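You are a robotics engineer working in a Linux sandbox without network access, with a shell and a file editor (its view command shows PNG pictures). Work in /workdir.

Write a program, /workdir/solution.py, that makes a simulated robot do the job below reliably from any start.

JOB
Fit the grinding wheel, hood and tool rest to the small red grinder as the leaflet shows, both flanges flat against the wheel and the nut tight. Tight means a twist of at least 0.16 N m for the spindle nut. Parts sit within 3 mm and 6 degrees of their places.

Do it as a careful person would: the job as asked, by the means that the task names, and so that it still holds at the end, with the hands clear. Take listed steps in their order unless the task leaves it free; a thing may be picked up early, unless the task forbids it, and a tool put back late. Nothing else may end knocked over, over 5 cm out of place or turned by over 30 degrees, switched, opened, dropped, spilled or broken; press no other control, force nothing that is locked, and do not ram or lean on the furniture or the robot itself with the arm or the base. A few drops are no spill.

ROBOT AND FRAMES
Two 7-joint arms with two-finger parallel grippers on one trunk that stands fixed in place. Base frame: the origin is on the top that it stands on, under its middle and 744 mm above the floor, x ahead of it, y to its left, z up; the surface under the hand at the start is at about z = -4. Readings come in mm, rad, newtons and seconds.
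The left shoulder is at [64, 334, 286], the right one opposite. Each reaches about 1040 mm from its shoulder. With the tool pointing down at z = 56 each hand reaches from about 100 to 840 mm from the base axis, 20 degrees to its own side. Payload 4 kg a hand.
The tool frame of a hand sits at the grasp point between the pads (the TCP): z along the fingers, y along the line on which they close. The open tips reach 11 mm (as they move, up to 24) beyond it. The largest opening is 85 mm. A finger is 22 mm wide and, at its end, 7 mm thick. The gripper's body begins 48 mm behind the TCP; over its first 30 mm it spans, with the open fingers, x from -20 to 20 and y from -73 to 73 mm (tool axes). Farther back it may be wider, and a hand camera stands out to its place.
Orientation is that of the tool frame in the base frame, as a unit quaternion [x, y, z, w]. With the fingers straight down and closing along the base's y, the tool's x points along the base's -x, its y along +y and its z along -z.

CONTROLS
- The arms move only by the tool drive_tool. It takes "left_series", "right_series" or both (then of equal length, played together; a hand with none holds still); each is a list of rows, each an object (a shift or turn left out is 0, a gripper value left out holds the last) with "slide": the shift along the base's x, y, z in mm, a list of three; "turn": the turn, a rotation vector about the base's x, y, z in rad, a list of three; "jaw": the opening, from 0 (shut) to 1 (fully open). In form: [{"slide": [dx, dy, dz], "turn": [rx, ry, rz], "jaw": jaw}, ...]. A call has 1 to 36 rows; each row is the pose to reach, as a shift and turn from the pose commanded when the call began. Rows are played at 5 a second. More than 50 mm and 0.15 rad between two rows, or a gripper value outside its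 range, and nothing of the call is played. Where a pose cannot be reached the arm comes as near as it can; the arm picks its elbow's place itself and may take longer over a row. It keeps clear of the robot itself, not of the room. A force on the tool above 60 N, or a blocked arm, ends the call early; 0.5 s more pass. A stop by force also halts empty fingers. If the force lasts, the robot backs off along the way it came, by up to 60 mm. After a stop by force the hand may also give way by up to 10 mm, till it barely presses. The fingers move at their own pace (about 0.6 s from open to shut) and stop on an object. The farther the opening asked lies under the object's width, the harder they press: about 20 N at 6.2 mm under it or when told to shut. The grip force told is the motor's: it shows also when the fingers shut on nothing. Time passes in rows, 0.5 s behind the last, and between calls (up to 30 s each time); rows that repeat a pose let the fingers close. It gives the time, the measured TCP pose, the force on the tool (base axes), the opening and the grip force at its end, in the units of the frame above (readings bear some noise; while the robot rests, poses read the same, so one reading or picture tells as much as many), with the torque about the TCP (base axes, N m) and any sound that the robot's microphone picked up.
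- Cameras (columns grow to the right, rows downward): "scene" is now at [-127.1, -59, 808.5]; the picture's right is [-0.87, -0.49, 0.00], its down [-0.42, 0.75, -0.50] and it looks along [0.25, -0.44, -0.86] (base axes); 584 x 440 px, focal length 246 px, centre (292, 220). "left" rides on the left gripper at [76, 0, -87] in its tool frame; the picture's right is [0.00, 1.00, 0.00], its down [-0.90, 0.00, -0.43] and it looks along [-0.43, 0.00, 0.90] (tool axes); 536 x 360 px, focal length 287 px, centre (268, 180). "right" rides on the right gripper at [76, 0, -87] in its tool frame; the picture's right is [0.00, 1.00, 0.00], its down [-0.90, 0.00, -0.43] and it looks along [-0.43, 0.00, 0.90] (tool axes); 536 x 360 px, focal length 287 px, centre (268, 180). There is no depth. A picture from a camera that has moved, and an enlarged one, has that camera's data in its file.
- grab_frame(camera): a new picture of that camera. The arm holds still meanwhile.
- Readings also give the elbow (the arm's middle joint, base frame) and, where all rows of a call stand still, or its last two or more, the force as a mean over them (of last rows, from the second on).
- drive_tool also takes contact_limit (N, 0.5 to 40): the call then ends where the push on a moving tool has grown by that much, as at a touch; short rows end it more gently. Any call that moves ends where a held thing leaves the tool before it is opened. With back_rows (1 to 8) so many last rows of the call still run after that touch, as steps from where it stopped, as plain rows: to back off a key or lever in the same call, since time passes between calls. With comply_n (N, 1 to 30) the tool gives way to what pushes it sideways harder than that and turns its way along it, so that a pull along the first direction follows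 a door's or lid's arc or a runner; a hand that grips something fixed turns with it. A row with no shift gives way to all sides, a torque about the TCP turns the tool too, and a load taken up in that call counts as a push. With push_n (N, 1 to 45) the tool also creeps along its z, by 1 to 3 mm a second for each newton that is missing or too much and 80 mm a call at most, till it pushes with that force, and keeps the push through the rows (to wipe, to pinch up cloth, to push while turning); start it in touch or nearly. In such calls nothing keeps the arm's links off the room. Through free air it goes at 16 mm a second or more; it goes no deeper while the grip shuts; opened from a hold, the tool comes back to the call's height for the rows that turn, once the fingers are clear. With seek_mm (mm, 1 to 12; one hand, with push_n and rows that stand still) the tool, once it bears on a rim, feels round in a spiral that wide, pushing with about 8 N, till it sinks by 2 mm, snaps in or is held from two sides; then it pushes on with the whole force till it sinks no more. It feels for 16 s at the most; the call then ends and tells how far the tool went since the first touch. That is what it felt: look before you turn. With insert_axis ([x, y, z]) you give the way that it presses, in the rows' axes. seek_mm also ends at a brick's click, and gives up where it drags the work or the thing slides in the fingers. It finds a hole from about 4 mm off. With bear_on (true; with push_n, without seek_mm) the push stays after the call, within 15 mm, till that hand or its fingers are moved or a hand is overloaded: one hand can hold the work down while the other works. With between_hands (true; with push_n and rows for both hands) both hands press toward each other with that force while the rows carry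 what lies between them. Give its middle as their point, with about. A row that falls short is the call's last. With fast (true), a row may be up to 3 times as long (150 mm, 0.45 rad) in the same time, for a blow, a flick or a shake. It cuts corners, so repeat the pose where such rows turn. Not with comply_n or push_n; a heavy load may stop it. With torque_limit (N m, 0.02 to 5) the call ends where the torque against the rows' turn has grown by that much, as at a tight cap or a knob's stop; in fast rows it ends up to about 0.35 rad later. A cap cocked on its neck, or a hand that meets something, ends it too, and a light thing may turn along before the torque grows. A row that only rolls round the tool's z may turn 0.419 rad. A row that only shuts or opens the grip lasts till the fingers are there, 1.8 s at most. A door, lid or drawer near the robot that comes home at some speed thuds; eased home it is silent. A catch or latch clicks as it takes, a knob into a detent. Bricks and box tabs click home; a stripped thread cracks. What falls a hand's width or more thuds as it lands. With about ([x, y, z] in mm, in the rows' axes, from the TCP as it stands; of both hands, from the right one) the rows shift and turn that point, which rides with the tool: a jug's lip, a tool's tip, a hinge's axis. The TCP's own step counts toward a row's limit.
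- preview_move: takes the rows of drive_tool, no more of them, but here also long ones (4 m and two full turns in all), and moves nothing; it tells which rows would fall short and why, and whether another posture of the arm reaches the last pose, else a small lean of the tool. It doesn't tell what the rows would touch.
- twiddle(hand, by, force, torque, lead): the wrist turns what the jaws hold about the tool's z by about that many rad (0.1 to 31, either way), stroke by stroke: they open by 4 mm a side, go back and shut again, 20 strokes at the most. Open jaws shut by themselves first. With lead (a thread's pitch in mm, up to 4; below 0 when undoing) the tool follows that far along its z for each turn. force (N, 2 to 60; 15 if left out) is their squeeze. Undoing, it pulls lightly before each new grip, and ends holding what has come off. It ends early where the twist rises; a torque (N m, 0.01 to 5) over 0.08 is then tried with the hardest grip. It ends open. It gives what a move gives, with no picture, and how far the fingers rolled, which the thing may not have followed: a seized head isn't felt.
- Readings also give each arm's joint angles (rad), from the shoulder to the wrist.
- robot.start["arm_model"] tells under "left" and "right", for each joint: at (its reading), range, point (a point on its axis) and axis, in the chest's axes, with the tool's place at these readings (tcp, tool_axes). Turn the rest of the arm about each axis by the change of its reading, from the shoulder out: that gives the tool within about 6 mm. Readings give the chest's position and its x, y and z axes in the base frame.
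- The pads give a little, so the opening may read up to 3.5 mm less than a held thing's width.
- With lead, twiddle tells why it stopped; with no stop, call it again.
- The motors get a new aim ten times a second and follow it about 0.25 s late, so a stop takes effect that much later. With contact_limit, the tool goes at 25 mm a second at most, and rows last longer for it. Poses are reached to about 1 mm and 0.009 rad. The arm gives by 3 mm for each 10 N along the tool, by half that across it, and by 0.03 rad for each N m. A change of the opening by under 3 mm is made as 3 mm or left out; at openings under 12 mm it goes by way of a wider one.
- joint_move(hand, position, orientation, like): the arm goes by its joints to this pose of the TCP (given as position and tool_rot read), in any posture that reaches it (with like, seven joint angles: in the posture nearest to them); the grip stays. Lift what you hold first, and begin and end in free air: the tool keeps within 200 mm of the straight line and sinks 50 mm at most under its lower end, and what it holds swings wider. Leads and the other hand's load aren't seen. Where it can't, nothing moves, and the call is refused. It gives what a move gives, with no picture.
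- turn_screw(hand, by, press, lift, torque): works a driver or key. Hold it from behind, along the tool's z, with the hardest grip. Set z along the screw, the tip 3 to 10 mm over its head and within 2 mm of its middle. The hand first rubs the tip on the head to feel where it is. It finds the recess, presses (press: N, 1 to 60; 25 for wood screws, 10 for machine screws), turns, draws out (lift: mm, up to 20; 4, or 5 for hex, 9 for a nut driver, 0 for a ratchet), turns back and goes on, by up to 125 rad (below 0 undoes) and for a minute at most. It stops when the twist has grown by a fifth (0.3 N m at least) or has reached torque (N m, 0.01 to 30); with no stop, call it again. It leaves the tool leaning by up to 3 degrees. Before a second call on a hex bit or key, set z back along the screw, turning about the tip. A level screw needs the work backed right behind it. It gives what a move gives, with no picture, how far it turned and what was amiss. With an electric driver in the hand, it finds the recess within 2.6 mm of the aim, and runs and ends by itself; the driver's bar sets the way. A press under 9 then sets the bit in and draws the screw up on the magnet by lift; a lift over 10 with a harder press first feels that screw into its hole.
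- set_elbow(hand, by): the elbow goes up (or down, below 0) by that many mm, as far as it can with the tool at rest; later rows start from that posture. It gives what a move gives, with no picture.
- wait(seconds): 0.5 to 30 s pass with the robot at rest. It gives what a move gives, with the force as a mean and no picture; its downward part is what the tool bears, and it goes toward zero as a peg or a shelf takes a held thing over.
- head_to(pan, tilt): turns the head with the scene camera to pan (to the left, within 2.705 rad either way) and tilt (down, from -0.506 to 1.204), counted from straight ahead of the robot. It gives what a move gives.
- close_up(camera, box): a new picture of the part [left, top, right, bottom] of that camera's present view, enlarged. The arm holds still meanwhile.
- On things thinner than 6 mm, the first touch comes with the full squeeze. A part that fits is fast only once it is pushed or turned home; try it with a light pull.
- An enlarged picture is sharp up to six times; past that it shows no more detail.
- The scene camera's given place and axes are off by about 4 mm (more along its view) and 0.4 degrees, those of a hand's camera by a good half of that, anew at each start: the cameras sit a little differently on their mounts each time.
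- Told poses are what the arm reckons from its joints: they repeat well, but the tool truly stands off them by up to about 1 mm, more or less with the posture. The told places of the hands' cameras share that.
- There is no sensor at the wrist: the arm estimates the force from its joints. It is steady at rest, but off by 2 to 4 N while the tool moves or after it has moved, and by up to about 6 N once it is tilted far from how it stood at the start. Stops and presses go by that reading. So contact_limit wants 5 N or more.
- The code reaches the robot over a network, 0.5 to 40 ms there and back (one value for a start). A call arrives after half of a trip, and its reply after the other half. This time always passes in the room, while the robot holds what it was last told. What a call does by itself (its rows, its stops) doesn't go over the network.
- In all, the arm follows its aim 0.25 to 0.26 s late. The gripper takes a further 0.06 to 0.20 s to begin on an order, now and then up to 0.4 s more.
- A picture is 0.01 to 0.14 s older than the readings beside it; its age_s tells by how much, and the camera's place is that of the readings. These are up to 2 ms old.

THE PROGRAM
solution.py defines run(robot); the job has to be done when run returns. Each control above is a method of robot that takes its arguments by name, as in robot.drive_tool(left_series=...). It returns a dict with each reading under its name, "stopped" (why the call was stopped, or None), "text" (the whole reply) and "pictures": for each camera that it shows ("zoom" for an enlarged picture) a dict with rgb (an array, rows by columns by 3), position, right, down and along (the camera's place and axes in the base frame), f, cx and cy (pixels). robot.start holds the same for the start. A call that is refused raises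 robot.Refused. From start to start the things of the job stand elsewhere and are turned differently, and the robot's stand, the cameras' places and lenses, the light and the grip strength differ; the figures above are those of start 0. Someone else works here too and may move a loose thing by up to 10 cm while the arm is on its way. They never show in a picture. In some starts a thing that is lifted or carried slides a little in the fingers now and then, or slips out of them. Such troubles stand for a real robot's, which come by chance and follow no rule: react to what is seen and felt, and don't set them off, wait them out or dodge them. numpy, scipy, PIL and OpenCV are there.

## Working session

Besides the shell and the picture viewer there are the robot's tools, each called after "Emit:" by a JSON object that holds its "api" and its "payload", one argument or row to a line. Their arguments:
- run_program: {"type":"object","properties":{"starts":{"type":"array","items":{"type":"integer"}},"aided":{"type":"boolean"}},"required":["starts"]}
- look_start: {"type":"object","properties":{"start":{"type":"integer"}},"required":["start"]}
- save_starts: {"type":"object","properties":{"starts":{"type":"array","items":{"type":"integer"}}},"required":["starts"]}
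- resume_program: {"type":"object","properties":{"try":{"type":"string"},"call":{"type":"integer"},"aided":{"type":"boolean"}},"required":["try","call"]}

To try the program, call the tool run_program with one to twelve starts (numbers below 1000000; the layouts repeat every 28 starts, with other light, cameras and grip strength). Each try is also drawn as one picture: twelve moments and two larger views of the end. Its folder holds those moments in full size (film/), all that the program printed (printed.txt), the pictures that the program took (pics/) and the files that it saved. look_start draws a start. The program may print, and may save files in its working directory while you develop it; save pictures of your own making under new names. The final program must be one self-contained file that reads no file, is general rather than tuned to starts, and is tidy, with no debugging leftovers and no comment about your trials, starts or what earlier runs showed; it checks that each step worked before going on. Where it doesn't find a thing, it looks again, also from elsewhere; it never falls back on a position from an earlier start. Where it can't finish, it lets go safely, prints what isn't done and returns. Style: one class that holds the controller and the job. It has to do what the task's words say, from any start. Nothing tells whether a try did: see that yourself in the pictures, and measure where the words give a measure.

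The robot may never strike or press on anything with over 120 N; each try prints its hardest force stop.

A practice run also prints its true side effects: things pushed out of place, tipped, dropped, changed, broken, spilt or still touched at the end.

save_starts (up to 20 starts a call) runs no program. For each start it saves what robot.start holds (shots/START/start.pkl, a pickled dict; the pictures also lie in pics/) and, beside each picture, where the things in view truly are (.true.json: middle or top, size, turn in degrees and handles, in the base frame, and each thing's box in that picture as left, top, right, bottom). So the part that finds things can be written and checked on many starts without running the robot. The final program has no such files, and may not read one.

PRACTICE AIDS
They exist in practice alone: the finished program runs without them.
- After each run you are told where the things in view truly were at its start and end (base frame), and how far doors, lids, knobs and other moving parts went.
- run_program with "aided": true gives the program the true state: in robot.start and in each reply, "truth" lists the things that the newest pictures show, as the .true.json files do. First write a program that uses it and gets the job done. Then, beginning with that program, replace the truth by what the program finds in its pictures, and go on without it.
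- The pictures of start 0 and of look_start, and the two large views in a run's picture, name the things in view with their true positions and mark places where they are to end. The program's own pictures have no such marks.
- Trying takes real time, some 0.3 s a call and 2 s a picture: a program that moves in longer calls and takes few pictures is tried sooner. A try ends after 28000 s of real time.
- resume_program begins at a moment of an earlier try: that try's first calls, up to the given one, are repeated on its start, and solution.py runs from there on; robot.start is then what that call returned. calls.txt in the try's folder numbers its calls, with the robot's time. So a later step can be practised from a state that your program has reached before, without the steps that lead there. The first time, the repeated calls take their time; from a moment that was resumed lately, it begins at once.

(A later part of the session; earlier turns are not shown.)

```bash
cd /workdir && sed -n 1,480p src/g_job.py
```

```text
# ---------------------------------------------------------------- the job

COARSE, FINE = (5, 3, 2, 1.2, 0.7, 0.4), (2, 1.3, 0.8, 0.5, 0.3, 0.15)
IMPOSSIBLE, REGRASP, GENTLE, TIGHT = 9, 3, 14, 0.16
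READY = shift(360, 0, 120) @ DOWN
Held = collections.namedtuple("Held", "name pose width")


class Trouble(Exception):
    """A step did not work."""


class Stuck(Trouble):
    """The arm does not get where it should."""


class Hopeless(Trouble):
    """No further try would help."""


MISHAPS = (Trouble, ValueError)  # the latter comes from pictures that nothing can be made of


class Fitter:
    """Drives the robot, keeps track of where things are, and does the job."""

    def __init__(self, robot):
        self.robot, self.state = robot, robot.start
        self.hand, self.parked, self.held = HANDS[0], set(), None
        self.aim = {hand: self.tool(hand) for hand in HANDS}
        self.shoulder = {hand: np.array([*robot.start["arm_model"][hand]["point"][0][:2], 0])
                         + robot.start["chest position"] for hand in HANDS}
        self.home = {hand: polar(self.shoulder[hand], self.aim[hand], 0)[0] for hand in HANDS}
        self.lens = {hand: inverse(self.aim[hand]) @ view_of(robot.start["pictures"][hand])["camera"]
                     for hand in HANDS}
        self.mount = {camera: np.eye(4) for camera in (*HANDS, "scene")}
        self.size, self.bench, self.racked = 1.0, -4.0, list(STACK)
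        self.things = {"bench": (BENCH, shift(z=self.bench)), "trunk": (TRUNK, np.eye(4))}
        self.open_room, self.bare, self.blocked = np.zeros(len(COMPASS)), [], []
        for hand in HANDS:
            self.things[hand] = (COLUMN, shift(*self.shoulder[hand][:2]) @ turn(-np.pi / 2 * Y))
            self.note_open([self.shoulder[hand], self.aim[hand][:3, 3], -200 * X])

    # ------------------------------------------------------------ moving

    def call(self, control, **arguments):
        try:
            reply = getattr(self.robot, control)(**arguments)
        except self.robot.Refused as refusal:
            raise Stuck(f"{control} was refused: {refusal}") from refusal
        if "right_position" in reply:
            self.state = reply
        return reply

    def tool(self, hand=None):
        hand = hand or self.hand
        return pose_of(self.state[hand + "_position"], Rotation.from_quat(self.state[hand + "_tool_rot"]).as_matrix())

    def reading(self, name):
        return np.array(self.state[f"{self.hand}_{name}"])

    def lag(self):
        """The shift and turn by which the tool stands off its aim."""
        return difference(self.aim[self.hand], self.tool())

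    def play(self, poses, opening=None, **feeling):
        """Drives the working hand through the poses. Only a move that feels its way may end early."""
        jaw = {} if opening is None else {"jaw": float(min(opening / FULL_OPENING, 1))}
        for first in range(0, len(poses), 36):
            steps = [difference(self.aim[self.hand], pose) for pose in poses[first:first + 36]]
            steps = [(slide.round(1), spin.round(3)) for slide, spin in steps]  # the robot takes them no finer
            rows = [{"slide": slide.tolist(), "turn": spin.tolist(), **jaw} for slide, spin in steps]
            stopped = self.call("drive_tool", **{self.hand + "_series": rows}, **feeling)["stopped"]
            self.aim[self.hand] = self.tool() if stopped else nudged(self.aim[self.hand], *steps[-1])
            if self.held and abs(self.reading("gripper_width") - self.held.width) > 1.5:
                self.held = self.held._replace(width=self.reading("gripper_width"))
                raise Trouble(f"the {self.held.name} has slipped")
            if stopped and not feeling:
                raise Stuck(stopped)
            if stopped:
                return

    def move(self, goal, step=40, **options):
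        """Drives the working hand to the goal in a straight line, by so many mm a row."""
        start = self.aim[self.hand]
        slide, spin = difference(start, goal)
        count = int(max(np.linalg.norm(slide), 290 * np.linalg.norm(spin)) / step) + 1
        self.play([nudged(start, slide * k / count, spin * k / count) for k in range(1, count + 1)], **options)

    def slide(self, way, **options):
        self.move(nudged(self.aim[self.hand], way), **options)

    def jaw(self, opening):
        self.play([self.aim[self.hand]], opening)

    def by_joints(self, goal, joints):
        stopped = self.call("joint_move", hand=self.hand, position=goal[:3, 3].tolist(),
                            orientation=Rotation.from_matrix(goal[:3, :3]).as_quat().tolist(),
                            like=(joints * JOINT_SIGNS[self.hand]).tolist())["stopped"]
        self.aim[self.hand] = self.tool() if stopped else goal
        if stopped:
            raise Stuck(stopped)

    def posture(self, course):
        """Joint angles for the first pose of a course, with the upper arm not rolled over."""
        joints = strain(self.shoulder[self.hand], np.array([course]))[1][0]
        if abs(joints[2]) > np.pi / 2:
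            joints[:3] = wrap(joints[0] + np.pi), -joints[1], wrap(joints[2] + np.pi)
        return joints

    def right_wrist(self):
        """Turns a wrist that has bent backward over to its usual side, in free air."""
        if self.reading("joint angles")[5] < 0:
            self.slide(max(250 - self.tool()[2, 3], 0) * Z, step=GENTLE)
            self.fold(self.aim[self.hand], self.posture([self.aim[self.hand]]))

    def travel(self, course, opening=None):
        """Takes the working hand up, round its shoulder and down to the first pose of a course."""
        self.right_wrist()
        shoulder, goal, joints = self.shoulder[self.hand], course[0], self.posture(course)
        last_joint = self.reading("joint angles")[6] * JOINT_SIGNS[self.hand][6]
        ends = [(self.aim[self.hand], last_joint), (goal, joints[6])]

        def arc(level, hump, sag, sway, count):
            start, end = (polar(shoulder, shift(z=max(level - pose[2, 3], 0)) @ pose, last) for pose, last in ends)
            values = np.linspace(start, end, count)
            values[:, :3] += np.outer(np.sin(np.linspace(0, np.pi, count)), (sway, -sag * values[:, 1].mean(), hump))
            return [from_polar(shoulder, row) for row in values]

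        shapes = np.array([(level, hump, *bow) for level in np.geomspace(55, 480, 14) for hump in (0, 130)
                           for bow in ((0, 0), (0.25, 0), (-0.3, 0), (0, 0.3), (0, -0.3))])
        arcs = np.array([arc(*shape, 14) for shape in shapes])
        crowding = self.crowding(arcs, hand_balls(self.held.width if self.held else FULL_OPENING) + (0, 0, 0, 6, 15))
        if self.held:
            crowding += self.crowding(shift(z=-12) @ arcs, self.load_balls())
        stretch = strain(shoulder, arcs.reshape(-1, 1, 4, 4))[0].reshape(len(arcs), -1)
        tightest = crowding.max(1).clip(min(crowding[0, [0, -1]].max(), 1))
        best = np.argmin(tightest + crowding.mean(1) + 0.3 * (stretch.mean(1) + stretch.max(1).clip(1))
                         + np.abs(shapes) @ (0.002, 0.002, 0.2, 0.3))
        step = GENTLE if self.held or tightest[best] > 0.8 else 40
        strides = np.linalg.norm([difference(*pair) for pair in itertools.pairwise(arc(*shapes[best], 21))], axis=2)
        poses = arc(*shapes[best], int(20 * (strides * (1, 300)).max() / step) + 2)
        try:
            self.move(poses[0], step)
            self.call("set_elbow", hand=self.hand, by=400)  # an elbow left to one side winds the shoulder up
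            self.play(poses[1:], opening)
            self.arrive(self.posture([poses[-1], *course]))
            self.move(goal, step)
            self.arrive(joints)
        except Stuck:
            self.blocked.append(goal)
            raise

    def arrive(self, joints):
        """Finishes by the joints a move that fell short, unless something is in the way."""
        (slide, spin), force = self.lag(), self.reading("contact_force")
        if np.linalg.norm(force) > 22:
            self.move(nudged(self.tool(), 30 * unit(force)), GENTLE)
            raise Stuck("something is in the hand's way")
        if np.linalg.norm(slide) > 2.2 or np.linalg.norm(spin) > 0.03:
            goal, self.aim[self.hand] = self.aim[self.hand], self.tool()
            self.by_joints(goal, joints)

    def fold(self, goal, joints):
        """Goes through free air by the joints, or in a straight line where the robot finds no such way."""
        try:
            self.by_joints(goal, joints)
        except Stuck:
            self.move(goal)

    def park(self):
        """Folds the working arm up over its column, on the side where it began."""
        base = shift(*self.shoulder[self.hand]) @ turn(self.home[self.hand] * Z)
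        if self.parked or self.aim[self.hand][2, 3] < 300:
            self.travel([base @ READY])
        self.fold(base @ shift(z=UPPER_ARM) @ turn(0.3 * Y) @ shift(z=FOREARM) @ turn(1.8 * Y)
                  @ shift(z=HAND) @ ABOUT_FACE, np.array([self.home[self.hand], 0, 0, 0.3, 0, 1.8, 0]))
        self.parked.add(self.hand)

    def use(self, hand):
        """Makes this hand the working one, with the other out of the way."""
        if hand != self.hand and self.hand not in self.parked:
            self.park()
        self.hand = hand
        if hand in self.parked:
            ready = shift(*self.shoulder[hand]) @ turn(self.home[hand] * Z) @ READY
            self.fold(ready, self.posture([ready]))
            self.parked.remove(hand)

    # ------------------------------------------------------------ keeping clear

    def note_open(self, points, margin=110):
        """Widens the part of the room that is known to be free of walls."""
        self.open_room = np.maximum(self.open_room, (points @ COMPASS.T).max(0) + margin)

    def beyond(self, points):
        """How far points lie outside the open room."""
        return (points @ COMPASS.T - self.open_room).max(-1)

    def room(self, points, enough=np.inf, skip=()):
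        """How far points are from the nearest thing."""
        return functools.reduce(np.minimum, (gaps(*thing, points, enough)
                                             for name, thing in self.things.items() if name not in skip))

    def load_balls(self):
        """Balls that wrap the held part, in the form of the hand's."""
        points = carry(self.held.pose, PARTS[self.held.name].model["edge"][::5, :3])
        return np.column_stack([points, np.full((len(points), 2), 6)])

    def overhung(self):
        """Whether the hand or its load would meet the grinder or the wheel on the way straight up."""
        points = carry(self.tool(), np.vstack([hand_balls(self.held.width), self.load_balls()])[:, :3])
        others = self.things.keys() - {"grinder", "wheel"}
        return self.room(points + np.arange(15, 130, 8)[:, None, None] * Z, skip=others).min() < 0

    def crowding(self, tools, balls, skip=()):
        """A cost for each tool pose, by how near the balls that it carries come to anything."""
        points = balls[:, :3] @ np.swapaxes(tools[..., :3, :3], -1, -2) + tools[..., None, :3, 3]
        radii, wanted = balls[:, 3:].T
        large = radii > 0.4 * radii.max()
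        beyond = self.beyond(points[..., large, :]) + radii[large]
        return (squeeze(self.room(points, radii + wanted, skip) - radii, wanted).max(-1)
                + (beyond.max(-1).clip(0) / 25) ** 2)

    def effort(self, courses, widths, skip=()):
        """The cost of each course for each hand, with the fingers at these openings."""
        courses = np.array(courses)
        balls = np.unique(np.vstack([hand_balls(width) for width in widths]), axis=0)
        crowding = self.crowding(courses, balls, skip).max(1)
        for pose in self.blocked:
            crowding += 3 * np.exp(-(((courses - pose) / (0.4, 0.4, 0.4, 40)) ** 2).sum((2, 3))).max(1)
        return np.array([strain(self.shoulder[hand], courses)[0] + crowding for hand in HANDS])

    def choose(self, costs):
        """Takes up the hand with the cheapest option, and returns that option's number."""
        costs = costs + [[0.4 * (hand in self.parked)] for hand in HANDS]
        side, option = np.unravel_index(costs.argmin(), costs.shape)
        if costs[side, option] > IMPOSSIBLE:
            raise Trouble("neither hand gets there")
        self.use(HANDS[side])
        return option

    # ------------------------------------------------------------ looking

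    def picture(self, camera=None, box=None):
        camera = camera or self.hand
        screens = [thing for name, thing in self.things.items() if name not in ("bench", "trunk")]
        if camera in HANDS:
            screens += [self.things["trunk"], (fingers(self.state[camera + "_gripper_width"]), self.tool(camera))]
        if box is None:
            picture = self.call("grab_frame", camera=camera)["pictures"][camera]
        else:
            picture = self.call("close_up", camera=camera, box=box)["pictures"]["zoom"]
        return dict(view_of(picture, self.mount[camera], screens), source=camera)

    def blank_view(self):
        """The working hand's camera as it stands now, for choosing a close-up without a new picture."""
        return dict(view_of(self.robot.start["pictures"][self.hand]), source=self.hand,
                    camera=self.tool() @ self.lens[self.hand] @ self.mount[self.hand])

    def enlarge(self, view, points, margin):
        """A close-up, from where the view was taken, of these points and margin mm round them."""
        frame = np.array(view["rgb"].shape[1::-1])
        pixels = project(view, points)
        margin *= view["f"] / np.linalg.norm(np.mean(points, 0) - view["camera"][:3, 3])
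        low, high = (pixels.min(0) - margin).clip(0, frame), (pixels.max(0) + margin).clip(0, frame)
        extent = frame * np.clip(((high - low) / frame).max(), 0.2, 1)
        corner = ((low + high - extent) / 2).clip(0, frame - extent)
        return self.picture(view["source"], [int(edge) for edge in (*corner, *(corner + extent))])

    def calibrate(self):
        """Finds how the working hand's camera sits on its mount, from where it sees the fingers."""
        shots = []
        for opening, box in ((30, [148, 160, 388, 320]), (FULL_OPENING, None)):
            self.jaw(opening)
            view = dict(self.picture(box=box), screens=())
            shots.append((view, fingers(float(self.reading("gripper_width"))), self.tool()))

        def mount(values):
            return shift(*values[:3]) @ turn_about(110 * Z, values[3:])

        def attempt(guess):
            values, counts = fit(lambda trial: [(dict(view, camera=view["camera"] @ guess @ mount(trial)), *rest)
                                                for view, *rest in shots], (3, 3, 4, 0.002, 0.002, 0.004), (3, *FINE))
            return share(counts), guess @ mount(values)

        guesses = [shift(z=along) for along in (-4, 4)]
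        self.mount[self.hand] = self.mount[self.hand] @ best_of(map(attempt, guesses))[1]

    def look_at(self, points, distance, earlier=(), lowest=0):
        """Brings a hand camera to where it sees the points, away from the earlier views if it can."""
        target = np.mean(points, 0)
        ways = [(0, 0)] + list(itertools.product((0.3, 0.6), np.arange(8) * np.pi / 4))
        cameras = np.array([shift(*target) @ turn(bearing * Z) @ turn(tilt * Y) @ shift(z=distance)
                            @ turn(spin * Z) @ DOWN @ turn(-0.08 * X)
                            for tilt, bearing in ways for spin in np.arange(12) * np.pi / 6])
        eyes, tools = cameras[:, :3, 3], cameras @ inverse(self.lens[self.hand])
        unseen = np.repeat([np.any([hidden(model, carry(inverse(pose), points), carry(inverse(pose), eye))
                                    for model, pose in self.things.values()], 0).mean() for eye in eyes[::12]], 12)
        costs = self.effort(tools[:, None], [FULL_OPENING]) + 3 * unseen + 3 * (1 - unit(eyes - target)[:, 2])
        costs += 1 + tools[:, 2, 2] + ((lowest - tools[:, 2, 3]).clip(0) / 15) ** 2
        costs += [0.1 * np.linalg.norm(tools[:, :3, 0] - self.aim[hand][:3, 0], axis=1) for hand in HANDS]
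        for view in earlier:
            costs += 2 * np.exp(8 * (unit(eyes - target) @ unit(view["camera"][:3, 3] - target) - 1))
        self.travel([tools[self.choose(costs)]], FULL_OPENING)
        view = self.picture()
        self.bare.append(bare_places(view, self.bench))
        return view

    def views_of(self, places, distance):
        """Yields views of the bench at these places, as far as a hand gets there."""
        views = []
        for place in places:
            centre = np.array([*place[:2], self.bench + 30])
            try:
                views.append(self.look_at(circle(centre, distance / 4), distance, views, self.bench + distance - 110))
            except Trouble:
                continue
            yield views[-1], centre

    def members(self, name):
        if name == "rack":
            return [(RACK, ALONE)] + [(PARTS[part].model, in_rack(part)) for part in self.racked]
        return [({"grinder": GRINDER, "leaflet": LEAFLET}.get(name) or PARTS[name].model, ALONE)]

    def spot(self, name, view, centre, radius):
        """Searches a view for a thing that stands upright, and checks the likely places in close-ups.
        Returns the poses that hold, each after its score, the best first."""
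        lifts, degrees, slack = {
            "grinder": ([shift(z=SPINDLE_HEIGHT) @ shift(x=75)], range(0, 360, 5), 6),
            "leaflet": ([sized(0.94), ALONE, sized(1.06)], range(-150, -29, 4), 8),
            "rack": ([ALONE], range(0, 360, 4), 5)}[name]
        stances = [shift(z=self.bench) @ turn(np.radians(angle) * Z) @ sized(self.size) @ lift
                   for angle in degrees for lift in lifts]
        members, spread = self.members(name), (5, 5, 3 * (name == "leaflet"), 0, 0, 0.1, 0.03 * (name != "rack"))
        view = dict(view, screens=[screen for screen in view["screens"] if screen[0] is not members[0][0]])
        guesses, found = search(view, members, stances, self.bench, slack, centre, radius), []
        for score, pose in guesses:
            if score > max(0.25, 0.7 * guesses[0][0]):
                pose = refine([view], members, pose, spread, (1.5 * slack, slack, *COARSE[1:4]))[1]
                zoom = self.enlarge(view, carry(pose, members[0][0]["edge"][:, :3]), 20)
                confirmed, pose = refine([zoom], members, pose, spread, COARSE[1:])
                confirmed -= ((size_of(pose) - 1) / 0.2) ** 4
                if confirmed > 0.4 + 0.15 * (name == "leaflet"):
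                    found.append((confirmed + 0.5 * score, pose))
        return ranked(found)

    def note(self, name, pose):
        """Records where a thing is, and with it the things that go with it."""
        model = self.members(name)[0][0]
        self.things[name] = (model, pose)
        self.note_open(carry(pose, model["edge"][:, :3]), 110 if upright(pose) and name not in STACK else 15)
        if name == "rack":
            self.things.update({part: (PARTS[part].model, pose @ in_rack(part)) for part in self.racked})
        if name == "hood" and upright(pose) and pose[2, 3] < self.bench + 80:
            socket = carry(pose, (0, SOCKET_Y, -45))
            self.things["holder"] = (HOLDER, shift(*socket[:2], self.bench) @ turn(heading(pose) * Z)
                                     @ sized(self.size) @ shift(x=50))
        if name == "grinder":
            self.size = size_of(pose)
            self.bench = pose[2, 3] - SPINDLE_HEIGHT * self.size
            self.things["bench"] = (BENCH, shift(z=self.bench))

    def find(self, name, places):
        """Looks for the grinder or the rack round each of the places in turn."""
        for view, centre in self.views_of(places, 440):
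            for _, pose in self.spot(name, view, centre, 330):
                return self.note(name, pose)
        raise Hopeless(f"the {name} is not to be found")

    def close_look(self, name, view, rough):
        """Fits a part in a close-up; it lies near the first of the rough poses, but any way round.
        Returns the best pose's resemblance, the close-up and the likely poses."""
        model, members = PARTS[name].model, self.members(name)
        middle, span = carry(rough[0], model["middle"]), np.linalg.norm(model["half"])
        zoom = dict(self.enlarge(view, [middle], 1.1 * span + 15), screens=())

        def fitted(guess, lean, blur):
            pose = refine([zoom], members, guess, (5, 5, 10, lean, lean, 0.2, 0), np.geomspace(blur, 0.25, 7))[1]
            return evidence(support(zoom, model, pose)), pose

        fits = []
        for tumbled in (False, True):
            stances = [shift(z=middle[2]) @ turn(angle * Z) @ attitude @ sized(self.size) @ shift(*-model["middle"])
                       for attitude in attitudes(name, tumbled) for angle in np.arange(16) * np.pi / 8]
            found = search(zoom, members, stances, middle[2], span / 12, middle, 0.4 * span + 8, keep=8)
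            fits += [fitted(guess, 0.2 * tumbled, span / 12) for guess in rough[:3] + [pose for _, pose in found]]
        for rocking in (0.25, 0.12):
            fits += [fitted(turn_about(carry(pose, model["middle"]), lean) @ pose, 0.2, span / 25)
                     for _, pose in distinct(fits, 2) for lean in circle(0, rocking)[::2]]
        poses = [pose for _, pose in distinct(fits, 6)]
        return resemblance(zoom, model, poses[0]), zoom, poses

    def second_look(self, name, zoom, poses):
        """Checks the poses from a close-up from another side. Returns the best one's resemblance, and it."""
        model = PARTS[name].model
        view = self.look_at(carry(poses[0], model["edge"][::7, :3]), 200 + np.linalg.norm(model["half"]), [zoom])
        _, other, more = self.close_look(name, view, poses)
        both, eyes = [zoom, other], np.array([zoom["camera"][:3, 3], other["camera"][:3, 3]])
        rays = np.array([carry(pose, model["middle"]) for pose in (poses[0], more[0])]) - eyes
        crossing = eyes[0] + rays[0] * np.linalg.lstsq(rays.T, eyes[1] - eyes[0], rcond=None)[0][0]
        moved = [nudged(pose, crossing - carry(pose, model["middle"])) for pose in poses + more]
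        best = best_of(triangulate(both, model, pose) for pose in poses[:2] + more[:2] + moved)
        if name == "tool rest" and upright(best[2]):  # it cannot stand with a slight lean
            erect = shift(*best[2][:3, 3]) @ turn(heading(best[2]) * Z) @ sized(self.size)
            best = triangulate(both, model, erect, 1e-7)
        return best[1:]

    def locate(self, name, places, likely=()):
        """Looks for a part round each of the places in turn, and measures it from two sides."""
        model, members = PARTS[name].model, self.members(name)
        span = np.linalg.norm(model["half"])
        distance, tried = min(12 * span + 30, 440), np.zeros((0, 3))
        stances = [shift(z=self.bench + 5) @ turn(angle * Z) @ sized(self.size) @ standing(model, attitude)
                   for attitude in attitudes(name) for angle in np.arange(0, 2 * np.pi, 2 / np.sqrt(span))]
        for view, centre in self.views_of(places, distance):
            found = search(view, members, stances, self.bench, 0.43 * np.sqrt(span), centre, 0.75 * distance, 60)
            guesses, looks = [*likely, *(pose for score, pose in found if score > 0.65 * found[0][0])], []
            while guesses and len(looks) < 6:
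                middles = np.array([carry(pose, model["middle"]) for pose in guesses])
                near = np.linalg.norm(middles - middles[0], axis=1) < 0.6 * span
                if (np.linalg.norm(tried - middles[0], axis=1) < 0.6 * span).sum() < 3:
                    looks.append(self.close_look(name, view, list(itertools.compress(guesses, near))))
                    tried = np.vstack([tried, middles[0]])
                guesses = list(itertools.compress(guesses, ~near))
            for confirmed, zoom, poses in ranked(looks)[:3]:
                with contextlib.suppress(Trouble):
                    if confirmed > 0.55:
                        confirmed, pose = self.second_look(name, zoom, poses)
                        if confirmed > 0.63:
                            return self.note(name, pose)
        raise Hopeless(f"the {name} is not to be found")

    def head_views(self):
        """Yields views of the bench from the head, each with the place that it looks at."""
        for swing in (0.7, 0):
            self.call("head_to", pan=0.7 * self.robot.start["head pan, tilt"][0] + swing, tilt=0.75)
            view = self.picture("scene")
            yield view, on_level(view, view["centre"], 150)

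    def find_leaflets(self, views, radius):
        """Keeps the arms clear, from now on, of every place where these views show a leaflet."""
        found = [entry for view, centre in views for entry in self.spot("leaflet", view, centre, radius)]
        for _, pose in distinct(found, 3, 300, np.inf):
            self.things[f"leaflet at {pose[:2, 3].round()}"] = (LEAFLET, pose)
            self.note_open(carry(pose, [(-130, 0, 0), (130, 0, 0)]))

    def measure_grinder(self):
        """Measures the grinder's place and the kit's size from three sides, and its height by touch."""
        views = []
        for _ in range(3):
            pose = self.things["grinder"][1]
            views.append(self.look_at(carry(pose, WORKPLACE), 250, views[::2]))
            views.append(self.enlarge(views[-1], carry(pose, [(-30, 0, 0), (SPINDLE_END, 0, 0)]), 30))
            confirmed, pose = refine(views, [(GRINDER, ALONE)], pose, (3, 3, 2, 0, 0, 0.03, 0.02), (3, *FINE))
            self.note("grinder", pose)
        if confirmed < 0.35:
            raise Trouble("the grinder does not look as it should")
        pose = nudged(pose, self.feel_spindle() * Z)
        self.note("grinder", refine(views, [(GRINDER, ALONE)], pose, (3, 3, 0, 0, 0, 0.03, 0.02), FINE)[1])

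    def feel_spindle(self):
        """Touches the spindle with shut fingers, and tells how much higher it is than it seemed."""
        top = self.at_grinder(40, 0, SPINDLE_RADIUS)
        tools = [top @ turn(angle * Z) @ DOWN @ shift(z=-tip_reach(0)) for angle in np.arange(8) * np.pi / 4]
        courses = [tool @ APPROACH[1:] for tool in tools]
        above, touching = course = courses[self.choose(self.effort(shift(z=5) @ courses, [0]))]
        self.travel(course, 0)
        self.move(nudged(touching, 7 * Z))
        self.slide(-18 * Z, step=2, contact_limit=6)
        rise = self.tool()[2, 3] - touching[2, 3]
        self.move(above)
        if abs(rise) > 6:
            raise Trouble("the spindle is not where it seemed to be")
        return rise

    def at_grinder(self, x=0.0, y=0.0, z=0.0):
        """The pose of a place on the grinder that is given at the kit's nominal size."""
        return rigid(self.things["grinder"][1] @ shift(x, y, z))
```

```bash
cd /workdir && sed -n 481,963p src/g_job.py
```

```text
    def round_grinder(self, side):
        """Places to look at, first those on this side along the spindle."""
        return [self.at_grinder(side * x - 40, y)[:3, 3]
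                for x, y in ((310, 20), (310, 20), (-310, 20), (560, 0), (0, 200), (0, -200), (-560, 0), (310, 20))]

    def prepare(self):
        """Measures the hands' cameras and folds the arms out of the way."""
        for self.hand in HANDS:
            self.calibrate()
            self.parked.clear()
            self.park()
        self.parked.update(HANDS)

    def survey(self):
        """Finds the things of the job, beginning where the head looked at the start."""
        head = view_of(self.robot.start["pictures"]["scene"])
        gaze = on_level(head, head["centre"], self.bench)
        self.find_leaflets(self.head_views(), 520)
        for _ in range(3):
            try:
                self.find("grinder", [gaze, gaze] + [(300, y) for y in (0, -400, 400, -650, 650)])
                behind = self.at_grinder(30, 150)[:3, 3]
                if not any(model is LEAFLET and np.linalg.norm(pose[:3, 3] - behind) < 350
                           for model, pose in self.things.values()):
                    self.find_leaflets(self.views_of([behind, behind], 480), 260)
                self.measure_grinder()
                self.locate("hood", self.round_grinder(-1))
                self.locate("tool rest", [self.things["hood"][1][:3, 3], *self.round_grinder(-1)])
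                return self.find("rack", self.round_grinder(1))
            except MISHAPS as trouble:
                print(trouble)
        raise Trouble("the kit is not all there")

    # ------------------------------------------------------------ planning

    def way_in(self, name):
        """A part's seat, the direction from which it comes, and how far out it meets its spindle or socket."""
        part = PARTS[name]
        seat = self.at_grinder(*part.seat)
        if name not in STACK:
            return seat, Z, PEG_DEPTH * self.size
        return seat, seat[:3, 0], (SPINDLE_END - part.faces[0] - part.seat[0]) * self.size

    def round_spindle(self, angle):
        return self.at_grinder() @ turn(angle * X) @ inverse(self.at_grinder())

    def on_spindle(self, pose):
        x, y, z = carry(inverse(self.things["grinder"][1]), pose[:3, 3])
        return x < SPINDLE_END + 1 and np.hypot(y, z) < 8

    def stages(self, name):
        """How a part is moved off its seat where its way in begins, and where it ends."""
        _, way, gate = self.way_in(name)
        start = shift(*(gate + (14 if name in STACK else 25)) * way)
        if name != "nut":
            return np.array([start, ALONE])
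        end = shift(*(THREAD_START - PARTS[name].seat[0]) * self.size * way)
        return np.array([start, end, self.round_spindle(-0.6) @ end])

    def ease(self, name, poses, ways, before=ALONE[None], after=ALONE[None]):
        """The cost of a course of the tool, by hand, by pose of the part and by grasp."""
        courses = before @ poses[:, None, None] @ np.array([way.tool for way in ways])[:, None] @ after
        slant, widths = 1 + courses[..., 2, 2], np.array([way.width for way in ways])
        costs = np.full((len(HANDS), len(poses), len(ways)), np.inf)
        for width in set(widths):
            some = (slant.max(-1) < 0.75) & (widths == width)
            if some.any():
                costs[:, some] = self.effort(courses[some], (width, width + PLAY), [name])
        return np.where(costs < IMPOSSIBLE, costs + 3 * slant.mean(-1), np.inf)

    def resting_poses(self, name, near):
        """Poses in which a part can be left on bare places of the bench."""
        model, bare = PARTS[name].model, np.vstack(self.bare)
        if not len(bare):
            raise Trouble("the bench has no bare place")
        places = bare[:, :3] * (1, 1, 0) + self.bench * Z
        free = np.min([bare[:, 3], self.room(places + 10 * Z, skip=("bench", name)),
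                       self.room(places + 10 * Z, skip=self.things.keys() - {"trunk", *HANDS}) - 35], 0)
        costs = (squeeze(free - 0.7 * model["half"].max(), 80) + (self.beyond(places) / 150 + 2).clip(0) ** 2
                 + np.linalg.norm([places - near, places - self.at_grinder()[:3, 3]], axis=2).sum(0) / 600)
        poses = []
        for _ in range(5):
            place = places[costs.argmin()]
            costs = costs + 2 * (np.linalg.norm(places - place, axis=1) < 100)
            poses += [shift(*place) @ turn(angle * Z) @ rigid(sized(self.size) @ standing(model, attitude))
                      for attitude in attitudes(name)[:{"hood": 3, "tool rest": 5}.get(name, 1)]
                      for angle in np.arange(8) * np.pi / 4]
        return np.array(poses)

    def plan(self, name):
        """The easiest way to take a part to its seat, or else to a pose from which it can get there."""
        ways, starts = grasps(name, self.size), likenesses(name, self.things[name][1])
        goals = np.array([self.way_in(name)[0] @ turn(roll * X) for roll in (ROLLS if name in STACK else [0])])
        own = np.add.outer([0.4 * (hand in self.parked) for hand in HANDS], [way.cost for way in ways])[:, None]
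        take = self.ease(name, starts, ways, after=APPROACH) + own
        put = self.ease(name, goals, ways, before=self.stages(name))
        costs = take.min(1, keepdims=True) + put
        final = np.isfinite(costs).any()
        if not final:
            goals = self.resting_poses(name, starts[0, :3, 3])
            between = np.hstack([self.ease(name, some, ways, after=APPROACH[::2]) for some in np.split(goals, 10)])
            onward = put.min(1, keepdims=True)
            for _ in range(3):
                remaining = (between + own + onward).min((0, 2))[:, None] + REGRASP
                onward = np.minimum(onward, (between + remaining).min(1, keepdims=True))
            costs = take.min(1, keepdims=True) + between + remaining
        side, goal, way = np.unravel_index(costs.argmin(), costs.shape)
        if np.isinf(costs.min()):
            raise Trouble(f"neither hand can take the {name} to its place")
        return Plan(HANDS[side], ways[way], starts[take[side, :, way].argmin()], goals[goal], final)

    # ------------------------------------------------------------ taking and leaving a part

    def sight(self, name, pose, spread, axes=np.eye(3)):
        """Looks closely at a part that should be near this pose, and returns its pose."""
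        model, pose = PARTS[name].model, rigid(pose) @ sized(self.size)
        zoom = self.enlarge(self.blank_view(), carry(pose, model["edge"][:, :3]), 14)
        confirmed, pose = best_of(refine([zoom], [(model, ALONE)], pose, spread, blurs, axes)
                                  for blurs in ((3, *FINE), FINE[2:]))
        if confirmed < 0.4:
            raise Trouble(f"the {name} is not where it should be")
        self.things[name] = (model, pose)
        return pose

    def grip(self, width):
        """Shuts the fingers on a part of this width, and anew a little higher where they catch what it lies in."""
        self.jaw(0)
        for _ in range(3):
            if self.reading("gripper_width") > width + 1.5:
                self.jaw(width + PLAY)
                self.slide(1.5 * Z)
                self.jaw(0)
        return self.reading("gripper_width")

    def take(self, name, plan):
        """Goes to a part, looks at it on the way down, grips it and lifts it clear."""
        self.use(plan.hand)
        pose, grasp = plan.start, plan.grasp
        self.travel(pose @ grasp.tool @ APPROACH, FULL_OPENING)
        spread = (3, 3, 0, 0, 0, 0.04, 0.004) if name in self.racked else (2, 2, 0.2, 0.005, 0.005, 0.04, 0)
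        for _ in range(2):
            pose = self.sight(name, pose, spread)
            self.move(rigid(pose) @ grasp.tool @ APPROACH[1], opening=grasp.width + PLAY)
        goal = rigid(pose) @ grasp.tool
        self.move(goal, contact_limit=8)
        if np.linalg.norm(difference(self.tool(), goal)[0]) > 2.5:
            self.blocked.append(goal)
            raise Trouble(f"the fingers do not get round the {name}")
        width = self.grip(grasp.width)
        if abs(width - grasp.width) > min(4, 0.7 * grasp.width):
            raise Trouble(f"the fingers missed the {name}")
        held = inverse(self.tool()) @ pose
        self.held = Held(name, shift(y=inverse(grasp.tool)[1, 3] - held[1, 3]) @ held, width)
        self.forget(name)
        if self.on_spindle(pose) and name in STACK:
            self.slide(difference(pose, self.stages(name)[0] @ self.way_in(name)[0])[0], step=4)
        elif name == "hood" and upright(pose):
            self.slide(32 * unit(pose[:3, 2]), step=8)
        elif pose[2, 3] < self.bench + 70 and self.overhung():
            self.move(goal @ APPROACH[0], step=8)
        else:
            self.slide(32 * Z, step=8)

    def forget(self, name):
        """Strikes a part off the map, and returns its last pose."""
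        self.racked = [part for part in self.racked if part != name]
        return self.things.pop(name)[1]

    def set_down(self, goal):
        """Brings the held part to a pose on the bench."""
        tool = goal @ inverse(rigid(self.held.pose))
        self.travel([shift(z=30) @ tool, tool])
        self.move(shift(z=-1.5) @ tool, step=2, contact_limit=7)

    def let_go(self):
        """Opens the fingers a little and draws the hand back along them."""
        if self.held:
            self.things[self.held.name] = (PARTS[self.held.name].model, self.tool() @ self.held.pose)
            self.held = None
        self.move(self.tool())
        self.jaw(self.reading("gripper_width") + PLAY)
        self.move(self.aim[self.hand] @ APPROACH[1], step=10)

    def free_hand(self):
        """Leaves what the hand still holds where it cannot fall, and draws the hand back."""
        for _ in range(3):
            try:
                if self.held and self.reading("gripper_width") > 1 and not (
                        self.held.name in STACK and self.on_spindle(self.tool() @ self.held.pose)):
                    name, pose, width = self.held
                    goals = self.resting_poses(name, self.tool()[:3, 3])
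                    costs = self.ease(name, goals, [Grasp(inverse(rigid(pose)), float(width), 0)], after=APPROACH)
                    self.set_down(goals[costs[HANDS.index(self.hand)].argmin()])
                return self.let_go()
            except Trouble as trouble:
                print(trouble)

    def clear_away(self, name):
        """Takes a part off the spindle again, and leaves it on the bench."""
        ways, starts = grasps(name, self.size), likenesses(name, self.things[name][1])
        costs = self.ease(name, starts, ways, after=APPROACH) + [way.cost for way in ways]
        start, way = divmod(self.choose(costs.reshape(len(HANDS), -1)), len(ways))
        self.take(name, Plan(self.hand, ways[way], starts[start], None, False))
        self.free_hand()

    # ------------------------------------------------------------ fitting a part

    def measure_held(self):
        """Measures, in the same pictures, how the part has slid or swung in the fingers and where the grinder is."""
        name, tool = self.held.name, self.tool()
        model, guess = PARTS[name].model, tool @ self.held.pose
        wide = self.picture()
        views = [wide, self.enlarge(wide, carry(guess, model["edge"][:, :3]), 20)]
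        pads = tool @ shift(z=tip_reach(self.held.width) - 7) @ turn(np.arctan2(-tool[2, 0], -tool[2, 2]) * Y)

        def slipped(slip, swing, give=1, flip=ALONE):
            spread = (0.04 + abs(swing), 0.3, 0.03 + 2 * give, 0.007, 0.0005 + 0.05 * give, 0.003, 0.005)
            start, local = pads @ shift(z=slip) @ turn(swing * Y), inverse(pads) @ guess @ flip
            confirmed, moved = refine(views[1:], [(model, local)], start, spread, FINE, pads[:3, :3])
            placed, doubt = rigid(moved) @ local, 0.15 + 0.003 * slip + 0.1 * (abs(swing) + (flip is ABOUT_FACE))
            return confirmed + resemblance(views[1], model, placed) - give * doubt, placed

        swings = [0] if name in STACK else (0, -0.12, 0.12)
        best = best_of([slipped(0, 0, give=0), slipped(0, 0, flip=ABOUT_FACE)]
                       + [slipped(slip, swing) for slip in range(0, 28, 4) for swing in swings])
        if best[0] < 1.2:
            swings = np.linspace(-1.5, 1.5, 16)
            best = best_of([best] + [slipped(slip, swing) for slip in (0, 6, 12) for swing in swings])
        confirmed, pose = best
        if confirmed < 0.6:
            raise Trouble(f"the {name} does not show in the fingers")
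        self.held = self.held._replace(pose=inverse(tool) @ pose)
        if np.linalg.norm(difference(guess, pose)[1]) > 0.3:
            raise Trouble(f"the {name} is the wrong way round in the fingers")
        for view in views:
            view["screens"].append((model, pose))
        self.remeasure_grinder(views)

    def remeasure_grinder(self, views):
        confirmed, pose = refine(views, [(GRINDER, ALONE)], self.things["grinder"][1],
                                 (0.5, 0.5, 0, 0, 0, 0.001, 0), FINE)
        if confirmed > 0.3:
            self.things["grinder"] = (GRINDER, pose)

    def short_of(self, home, way):
        """How far the tool stands from a pose, along the way back from it."""
        return difference(home, self.tool())[0] @ way

    def push_home(self, home, way, margin, guided=np.inf):
        """Pushes the held part on, and lets the hand feel round where it catches within the guided stretch.
        Tells whether it got within margin of home."""
        for _ in range(5):
            self.slide((margin - 3 - self.short_of(home, way)) * way, step=2, contact_limit=9)
            self.move(nudged(self.tool(), -5 * way), step=2)
            if self.short_of(home, way) > margin and self.lag()[0] @ way > 2.2:
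                if self.short_of(home, way) > guided:
                    break
                self.play([self.tool()] * 5, push_n=10, seek_mm=5, insert_axis=(-way).tolist())
            if self.short_of(home, way) < margin:
                return self.short_of(home, way) > -8
        return False

    def ease_on_wheel(self, home, way):
        """The wheel would tip in the fingers under a push, so it is tried lightly on the bush, place by place."""
        meeting = PARTS["wheel"].width * self.size
        for across, up, _ in (0 * Z, *circle(0, 1.6)[1::3], *circle(0, 3)[::2]):
            end = nudged(home, across * np.cross(way, Z) + up * Z)
            self.move(nudged(end, (meeting + 3) * way), step=3)
            self.move(nudged(end, (meeting - 6) * way), step=2)
            if self.lag()[0] @ way < 2.4:
                self.move(nudged(self.tool(), -(self.short_of(home, way) + 1) * way), step=2)
                if self.short_of(home, way) < 4.5:
                    return True
        return False

    def start_thread(self, way):
        """Turns the nut onto the thread, and tells by a light pull whether it has taken."""
        self.slide(-3.5 * way, step=2)
        self.play([self.round_spindle(-0.12 * k) @ self.aim[self.hand] for k in range(1, 6)])
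        self.move(nudged(self.tool(), 5 * way), step=2)
        return self.lag()[0] @ way < -2.5

    def insert(self, name, goal):
        """Brings the held part to its seat."""
        rolled = inverse(self.way_in(name)[0]) @ goal
        self.travel(self.stages(name) @ goal @ inverse(rigid(self.held.pose)))
        for aside in (0, 0, 0) if name in STACK else (0, *circle(0, 3.5)[1::3], *circle(0, 7)[::2]):
            self.measure_held()
            seat, way, gate = self.way_in(name)
            home = nudged(seat, aside) @ rolled @ inverse(rigid(self.held.pose))
            self.move(nudged(home, (gate + 4) * way), GENTLE)
            if name == "wheel":
                done = self.ease_on_wheel(home, way)
            elif name == "nut":
                done = self.push_home(home, way, gate - 4.5) and self.start_thread(way)
            else:
                done = self.push_home(home, way, 3, np.inf if name in STACK else gate / 2)
            if done:
                return
            self.slide((gate + 10 - self.short_of(home, way)) * way, step=4)
        self.blocked.append(home)
        raise Trouble(f"the {name} does not go to its seat")

    def off_seat(self, name):
        """How far, in mm and rad, a part stood from its seat when it was last seen."""
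        seat, middle = self.way_in(name)[0], shift(*self.size * PARTS[name].model["middle"])
        offsets = np.linalg.norm([difference(seat @ middle, pose @ middle)
                                  for pose in likenesses(name, self.things[name][1])], axis=2)
        return offsets[offsets[:, 1].argmin()]

    def seated(self, name):
        """A ring may stand out as long as the outer flange is still to push it home; the hood has play."""
        distance, angle = self.off_seat(name)
        return distance < (11 if name in STACK[:-2] else 6 if name == "hood" else 4.5) and angle < 0.105

    def inspect(self, name):
        """Looks at a part that should be on its seat, and tells how far off it is."""
        seat, way, _ = self.way_in(name)
        if name in STACK:
            guess = nudged(seat, difference(seat, self.things[name][1])[0] @ way * way)
            spread = (1, 0.2, 0.1, 0, 0.01, 0.01, 0)
        else:
            guess, spread = seat, (0.3, 0.5, 0.5, 0.01, 0.002, 0.01, 0) if name == "hood" else (1, 1, 0, 0, 0, 0.02, 0)
        self.sight(name, guess, spread, seat[:3, :3])
        return self.off_seat(name)[0]

    def bush_outside(self):
        """The wheel can squeeze the bush out through its bore. Tells whether it shows in front of the wheel."""
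        outside = self.things["grinder"][1] @ shift(x=SPINDLE_END - 12)
        if self.close_look("bush", self.blank_view(), [outside])[0] > 0.55:
            with contextlib.suppress(Hopeless):
                self.locate("bush", [outside[:3, 3]] * 2, [outside])
        return not self.seated("bush")

    # ------------------------------------------------------------ tightening the nut

    def reach_nut(self):
        """Puts the open fingers round the nut, and returns the poses of a stroke that turns it."""
        seat, width = self.way_in("nut")[0], PARTS["nut"].width * self.size
        options = [(shift(x=out) @ turn(lean * Y) @ side @ DOWN @ shift(z=over - tip_reach(width)),
                    np.linspace(middle + sweep / 2, middle - sweep / 2, int(sweep / 0.14) + 2),
                    out / 10 + 2 * lean ** 2 + 0.5 * (side is ABOUT_FACE) - sweep + middle ** 2 - over / 20)
                   for out, over in ((4, 8), (8, 8)) for lean in (0, 0.2, 0.4) for side in (ALONE, ABOUT_FACE)
                   for sweep in (1.2, 0.8, 0.5) for middle in (0, -0.3, 0.3, -0.6, 0.6)]
        courses = [[seat @ turn(rolls[0] * X) @ tool @ APPROACH[1],
                    *(seat @ turn(roll * X) @ tool for roll in (rolls[0], rolls.mean(), rolls[-1]))]
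                   for tool, rolls, _ in options]
        choice = self.choose(self.effort(courses, (width, width + PLAY), ["nut"]) + [cost for *_, cost in options])
        tool, rolls, _ = options[choice]
        self.travel(courses[choice], FULL_OPENING)
        self.remeasure_grinder([self.picture()])
        stroke = [self.way_in("nut")[0] @ turn(roll * X) @ tool for roll in rolls]
        self.move(stroke[0], GENTLE, opening=width + PLAY)
        return stroke

    def turn_nut(self, stroke, push):
        """Grips, turns, opens and goes back, till the strokes come to half a turn."""
        for _ in range(0, 22, len(stroke) - 1):
            self.jaw(0)
            self.play([nudged(pose, -push * self.way_in("nut")[1]) for pose in stroke[1:]])
            self.jaw(PARTS["nut"].width * self.size + PLAY)
            self.play(stroke[-2::-1])

    def thumb_nut(self, stroke, press):
        """Presses one pad of the open hand on the nut's rim, harder than a weak grip can, and draws it along.
        Returns the twist that the nut bears, in N m."""
        radius = PARTS["nut"].radius * self.size
        aside, sink = FULL_OPENING / 2 - radius - 2, tip_reach(2 * radius) - tip_reach(FULL_OPENING) + 3
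        options = [(pose @ shift(0, side * aside, sink), side * pose[:3, 1]) for pose in stroke[:6] for side in (-1, 1)]
        costs = self.effort([[pose] for pose, _ in options], [FULL_OPENING], ["nut"])[HANDS.index(self.hand)]
        pose, onto = options[np.argmin(costs + [abs(onto[2]) for _, onto in options])]
        along = np.cross(self.way_in("nut")[1], onto)
        pose = nudged(pose, -6 * along)
        self.jaw(FULL_OPENING)
        self.move(pose, GENTLE)
        idle = self.reading("contact_force")
        for depth in range(6, 24, 2):
            self.move(nudged(pose, depth * onto), step=3)
            if (idle - self.reading("contact_force")) @ onto > press:
                break
        self.slide(15 * along, step=2)
        drag = (idle - self.reading("contact_force")) @ along
        self.slide(-depth * onto, step=3)
        self.move(stroke[0], GENTLE)
        return drag * radius / 1000

    def tighten(self):
        """Turns the nut down till it is seen to go no farther, and bears more twist than is asked."""
        stroke = self.reach_nut()
        way, least, stalls, presses, tight = self.way_in("nut")[1], np.inf, 0, [30, 34, 38, 40, 40], False
        while presses and not tight and stalls < 6:
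            gap = self.inspect("nut")
            out = self.things["nut"][1][:3, 3] @ way
            stalls, least = (0, out) if out < least - 0.35 else (stalls + 1, least)
            tight = stalls and gap < 3 and self.thumb_nut(stroke, presses.pop(0)) > 1.4 * TIGHT
            if not tight:
                self.turn_nut(stroke[:5] if gap < 2 else stroke, 1 if gap < 6 else 3)
        if gap > 3:
            raise Trouble("the nut does not run down the thread")
        if not tight:
            print("the nut turns no farther, but its twist reads low")
        self.move(self.aim[self.hand] @ APPROACH[1], step=10)

    # ------------------------------------------------------------ the whole job

    def recover(self, name):
        """Empties the hand and looks for a part afresh, outward from where it last was."""
        self.free_hand()
        if self.held:
            raise Trouble(f"the {name} cannot be put down")
        if name in self.racked:
            with contextlib.suppress(Hopeless):
                self.find("rack", [self.things["rack"][1][:3, 3]])
        last = self.forget(name)
        middle = carry(last, PARTS[name].model["middle"])
        try:
            self.locate(name, [middle, middle, *circle(middle, 170)[::4], *circle(middle, 360)[::2], middle], [last])
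        finally:
            self.things.setdefault(name, (PARTS[name].model, last))

    def advance(self, name):
        """Takes a part one step toward its seat. Tells whether it is fitted then."""
        if name == "bush" and self.on_spindle(self.things["wheel"][1]):
            self.clear_away(name if self.on_spindle(self.things[name][1]) else "wheel")
            return False
        if not (self.on_spindle(self.things[name][1]) if name == "nut" else self.seated(name)):
            plan = self.plan(name)
            self.take(name, plan)
            if not plan.final:
                self.set_down(plan.goal)
                self.let_go()
                return False
            self.insert(name, plan.goal)
            self.let_go()
        if name == "nut":
            self.tighten()
        self.jaw(FULL_OPENING)
        self.inspect(name)
        if not self.seated(name):
            raise Trouble(f"the {name} is off its seat")
        if name == "wheel" and self.bush_outside():
            print("the bush has come out of the wheel")
            self.fit_part("bush")
            return False
        self.note(name, self.way_in(name)[0] @ sized(self.size))
        return True

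    def fit_part(self, name):
        amiss, troubles = False, set()
        for _ in range(24):
            try:
                if amiss:
                    self.recover(name)
                amiss = False
                if self.advance(name):
                    return
            except Hopeless:
                raise
            except MISHAPS as trouble:
                print(trouble)
                if str(trouble) in troubles:  # what goes wrong twice is tried from another side
                    self.blocked.append(self.aim[self.hand])
                troubles.add(str(trouble))
                amiss = True
        raise Hopeless(f"the {name} cannot be fitted")

    def work(self):
        left = list(PARTS)
        try:
            self.prepare()
            self.survey()
            while left:
                self.fit_part(left[0])
                left.pop(0)
            self.look_at(carry(self.things["grinder"][1], WORKPLACE), 300)
            self.fit_part("hood")  # it sits loose, and may have been touched since
        except MISHAPS as trouble:
            print(f"{trouble}; not fitted: {', '.join(left) or 'nothing'}")
            self.free_hand()


def run(robot):
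    Fitter(robot).work()
```

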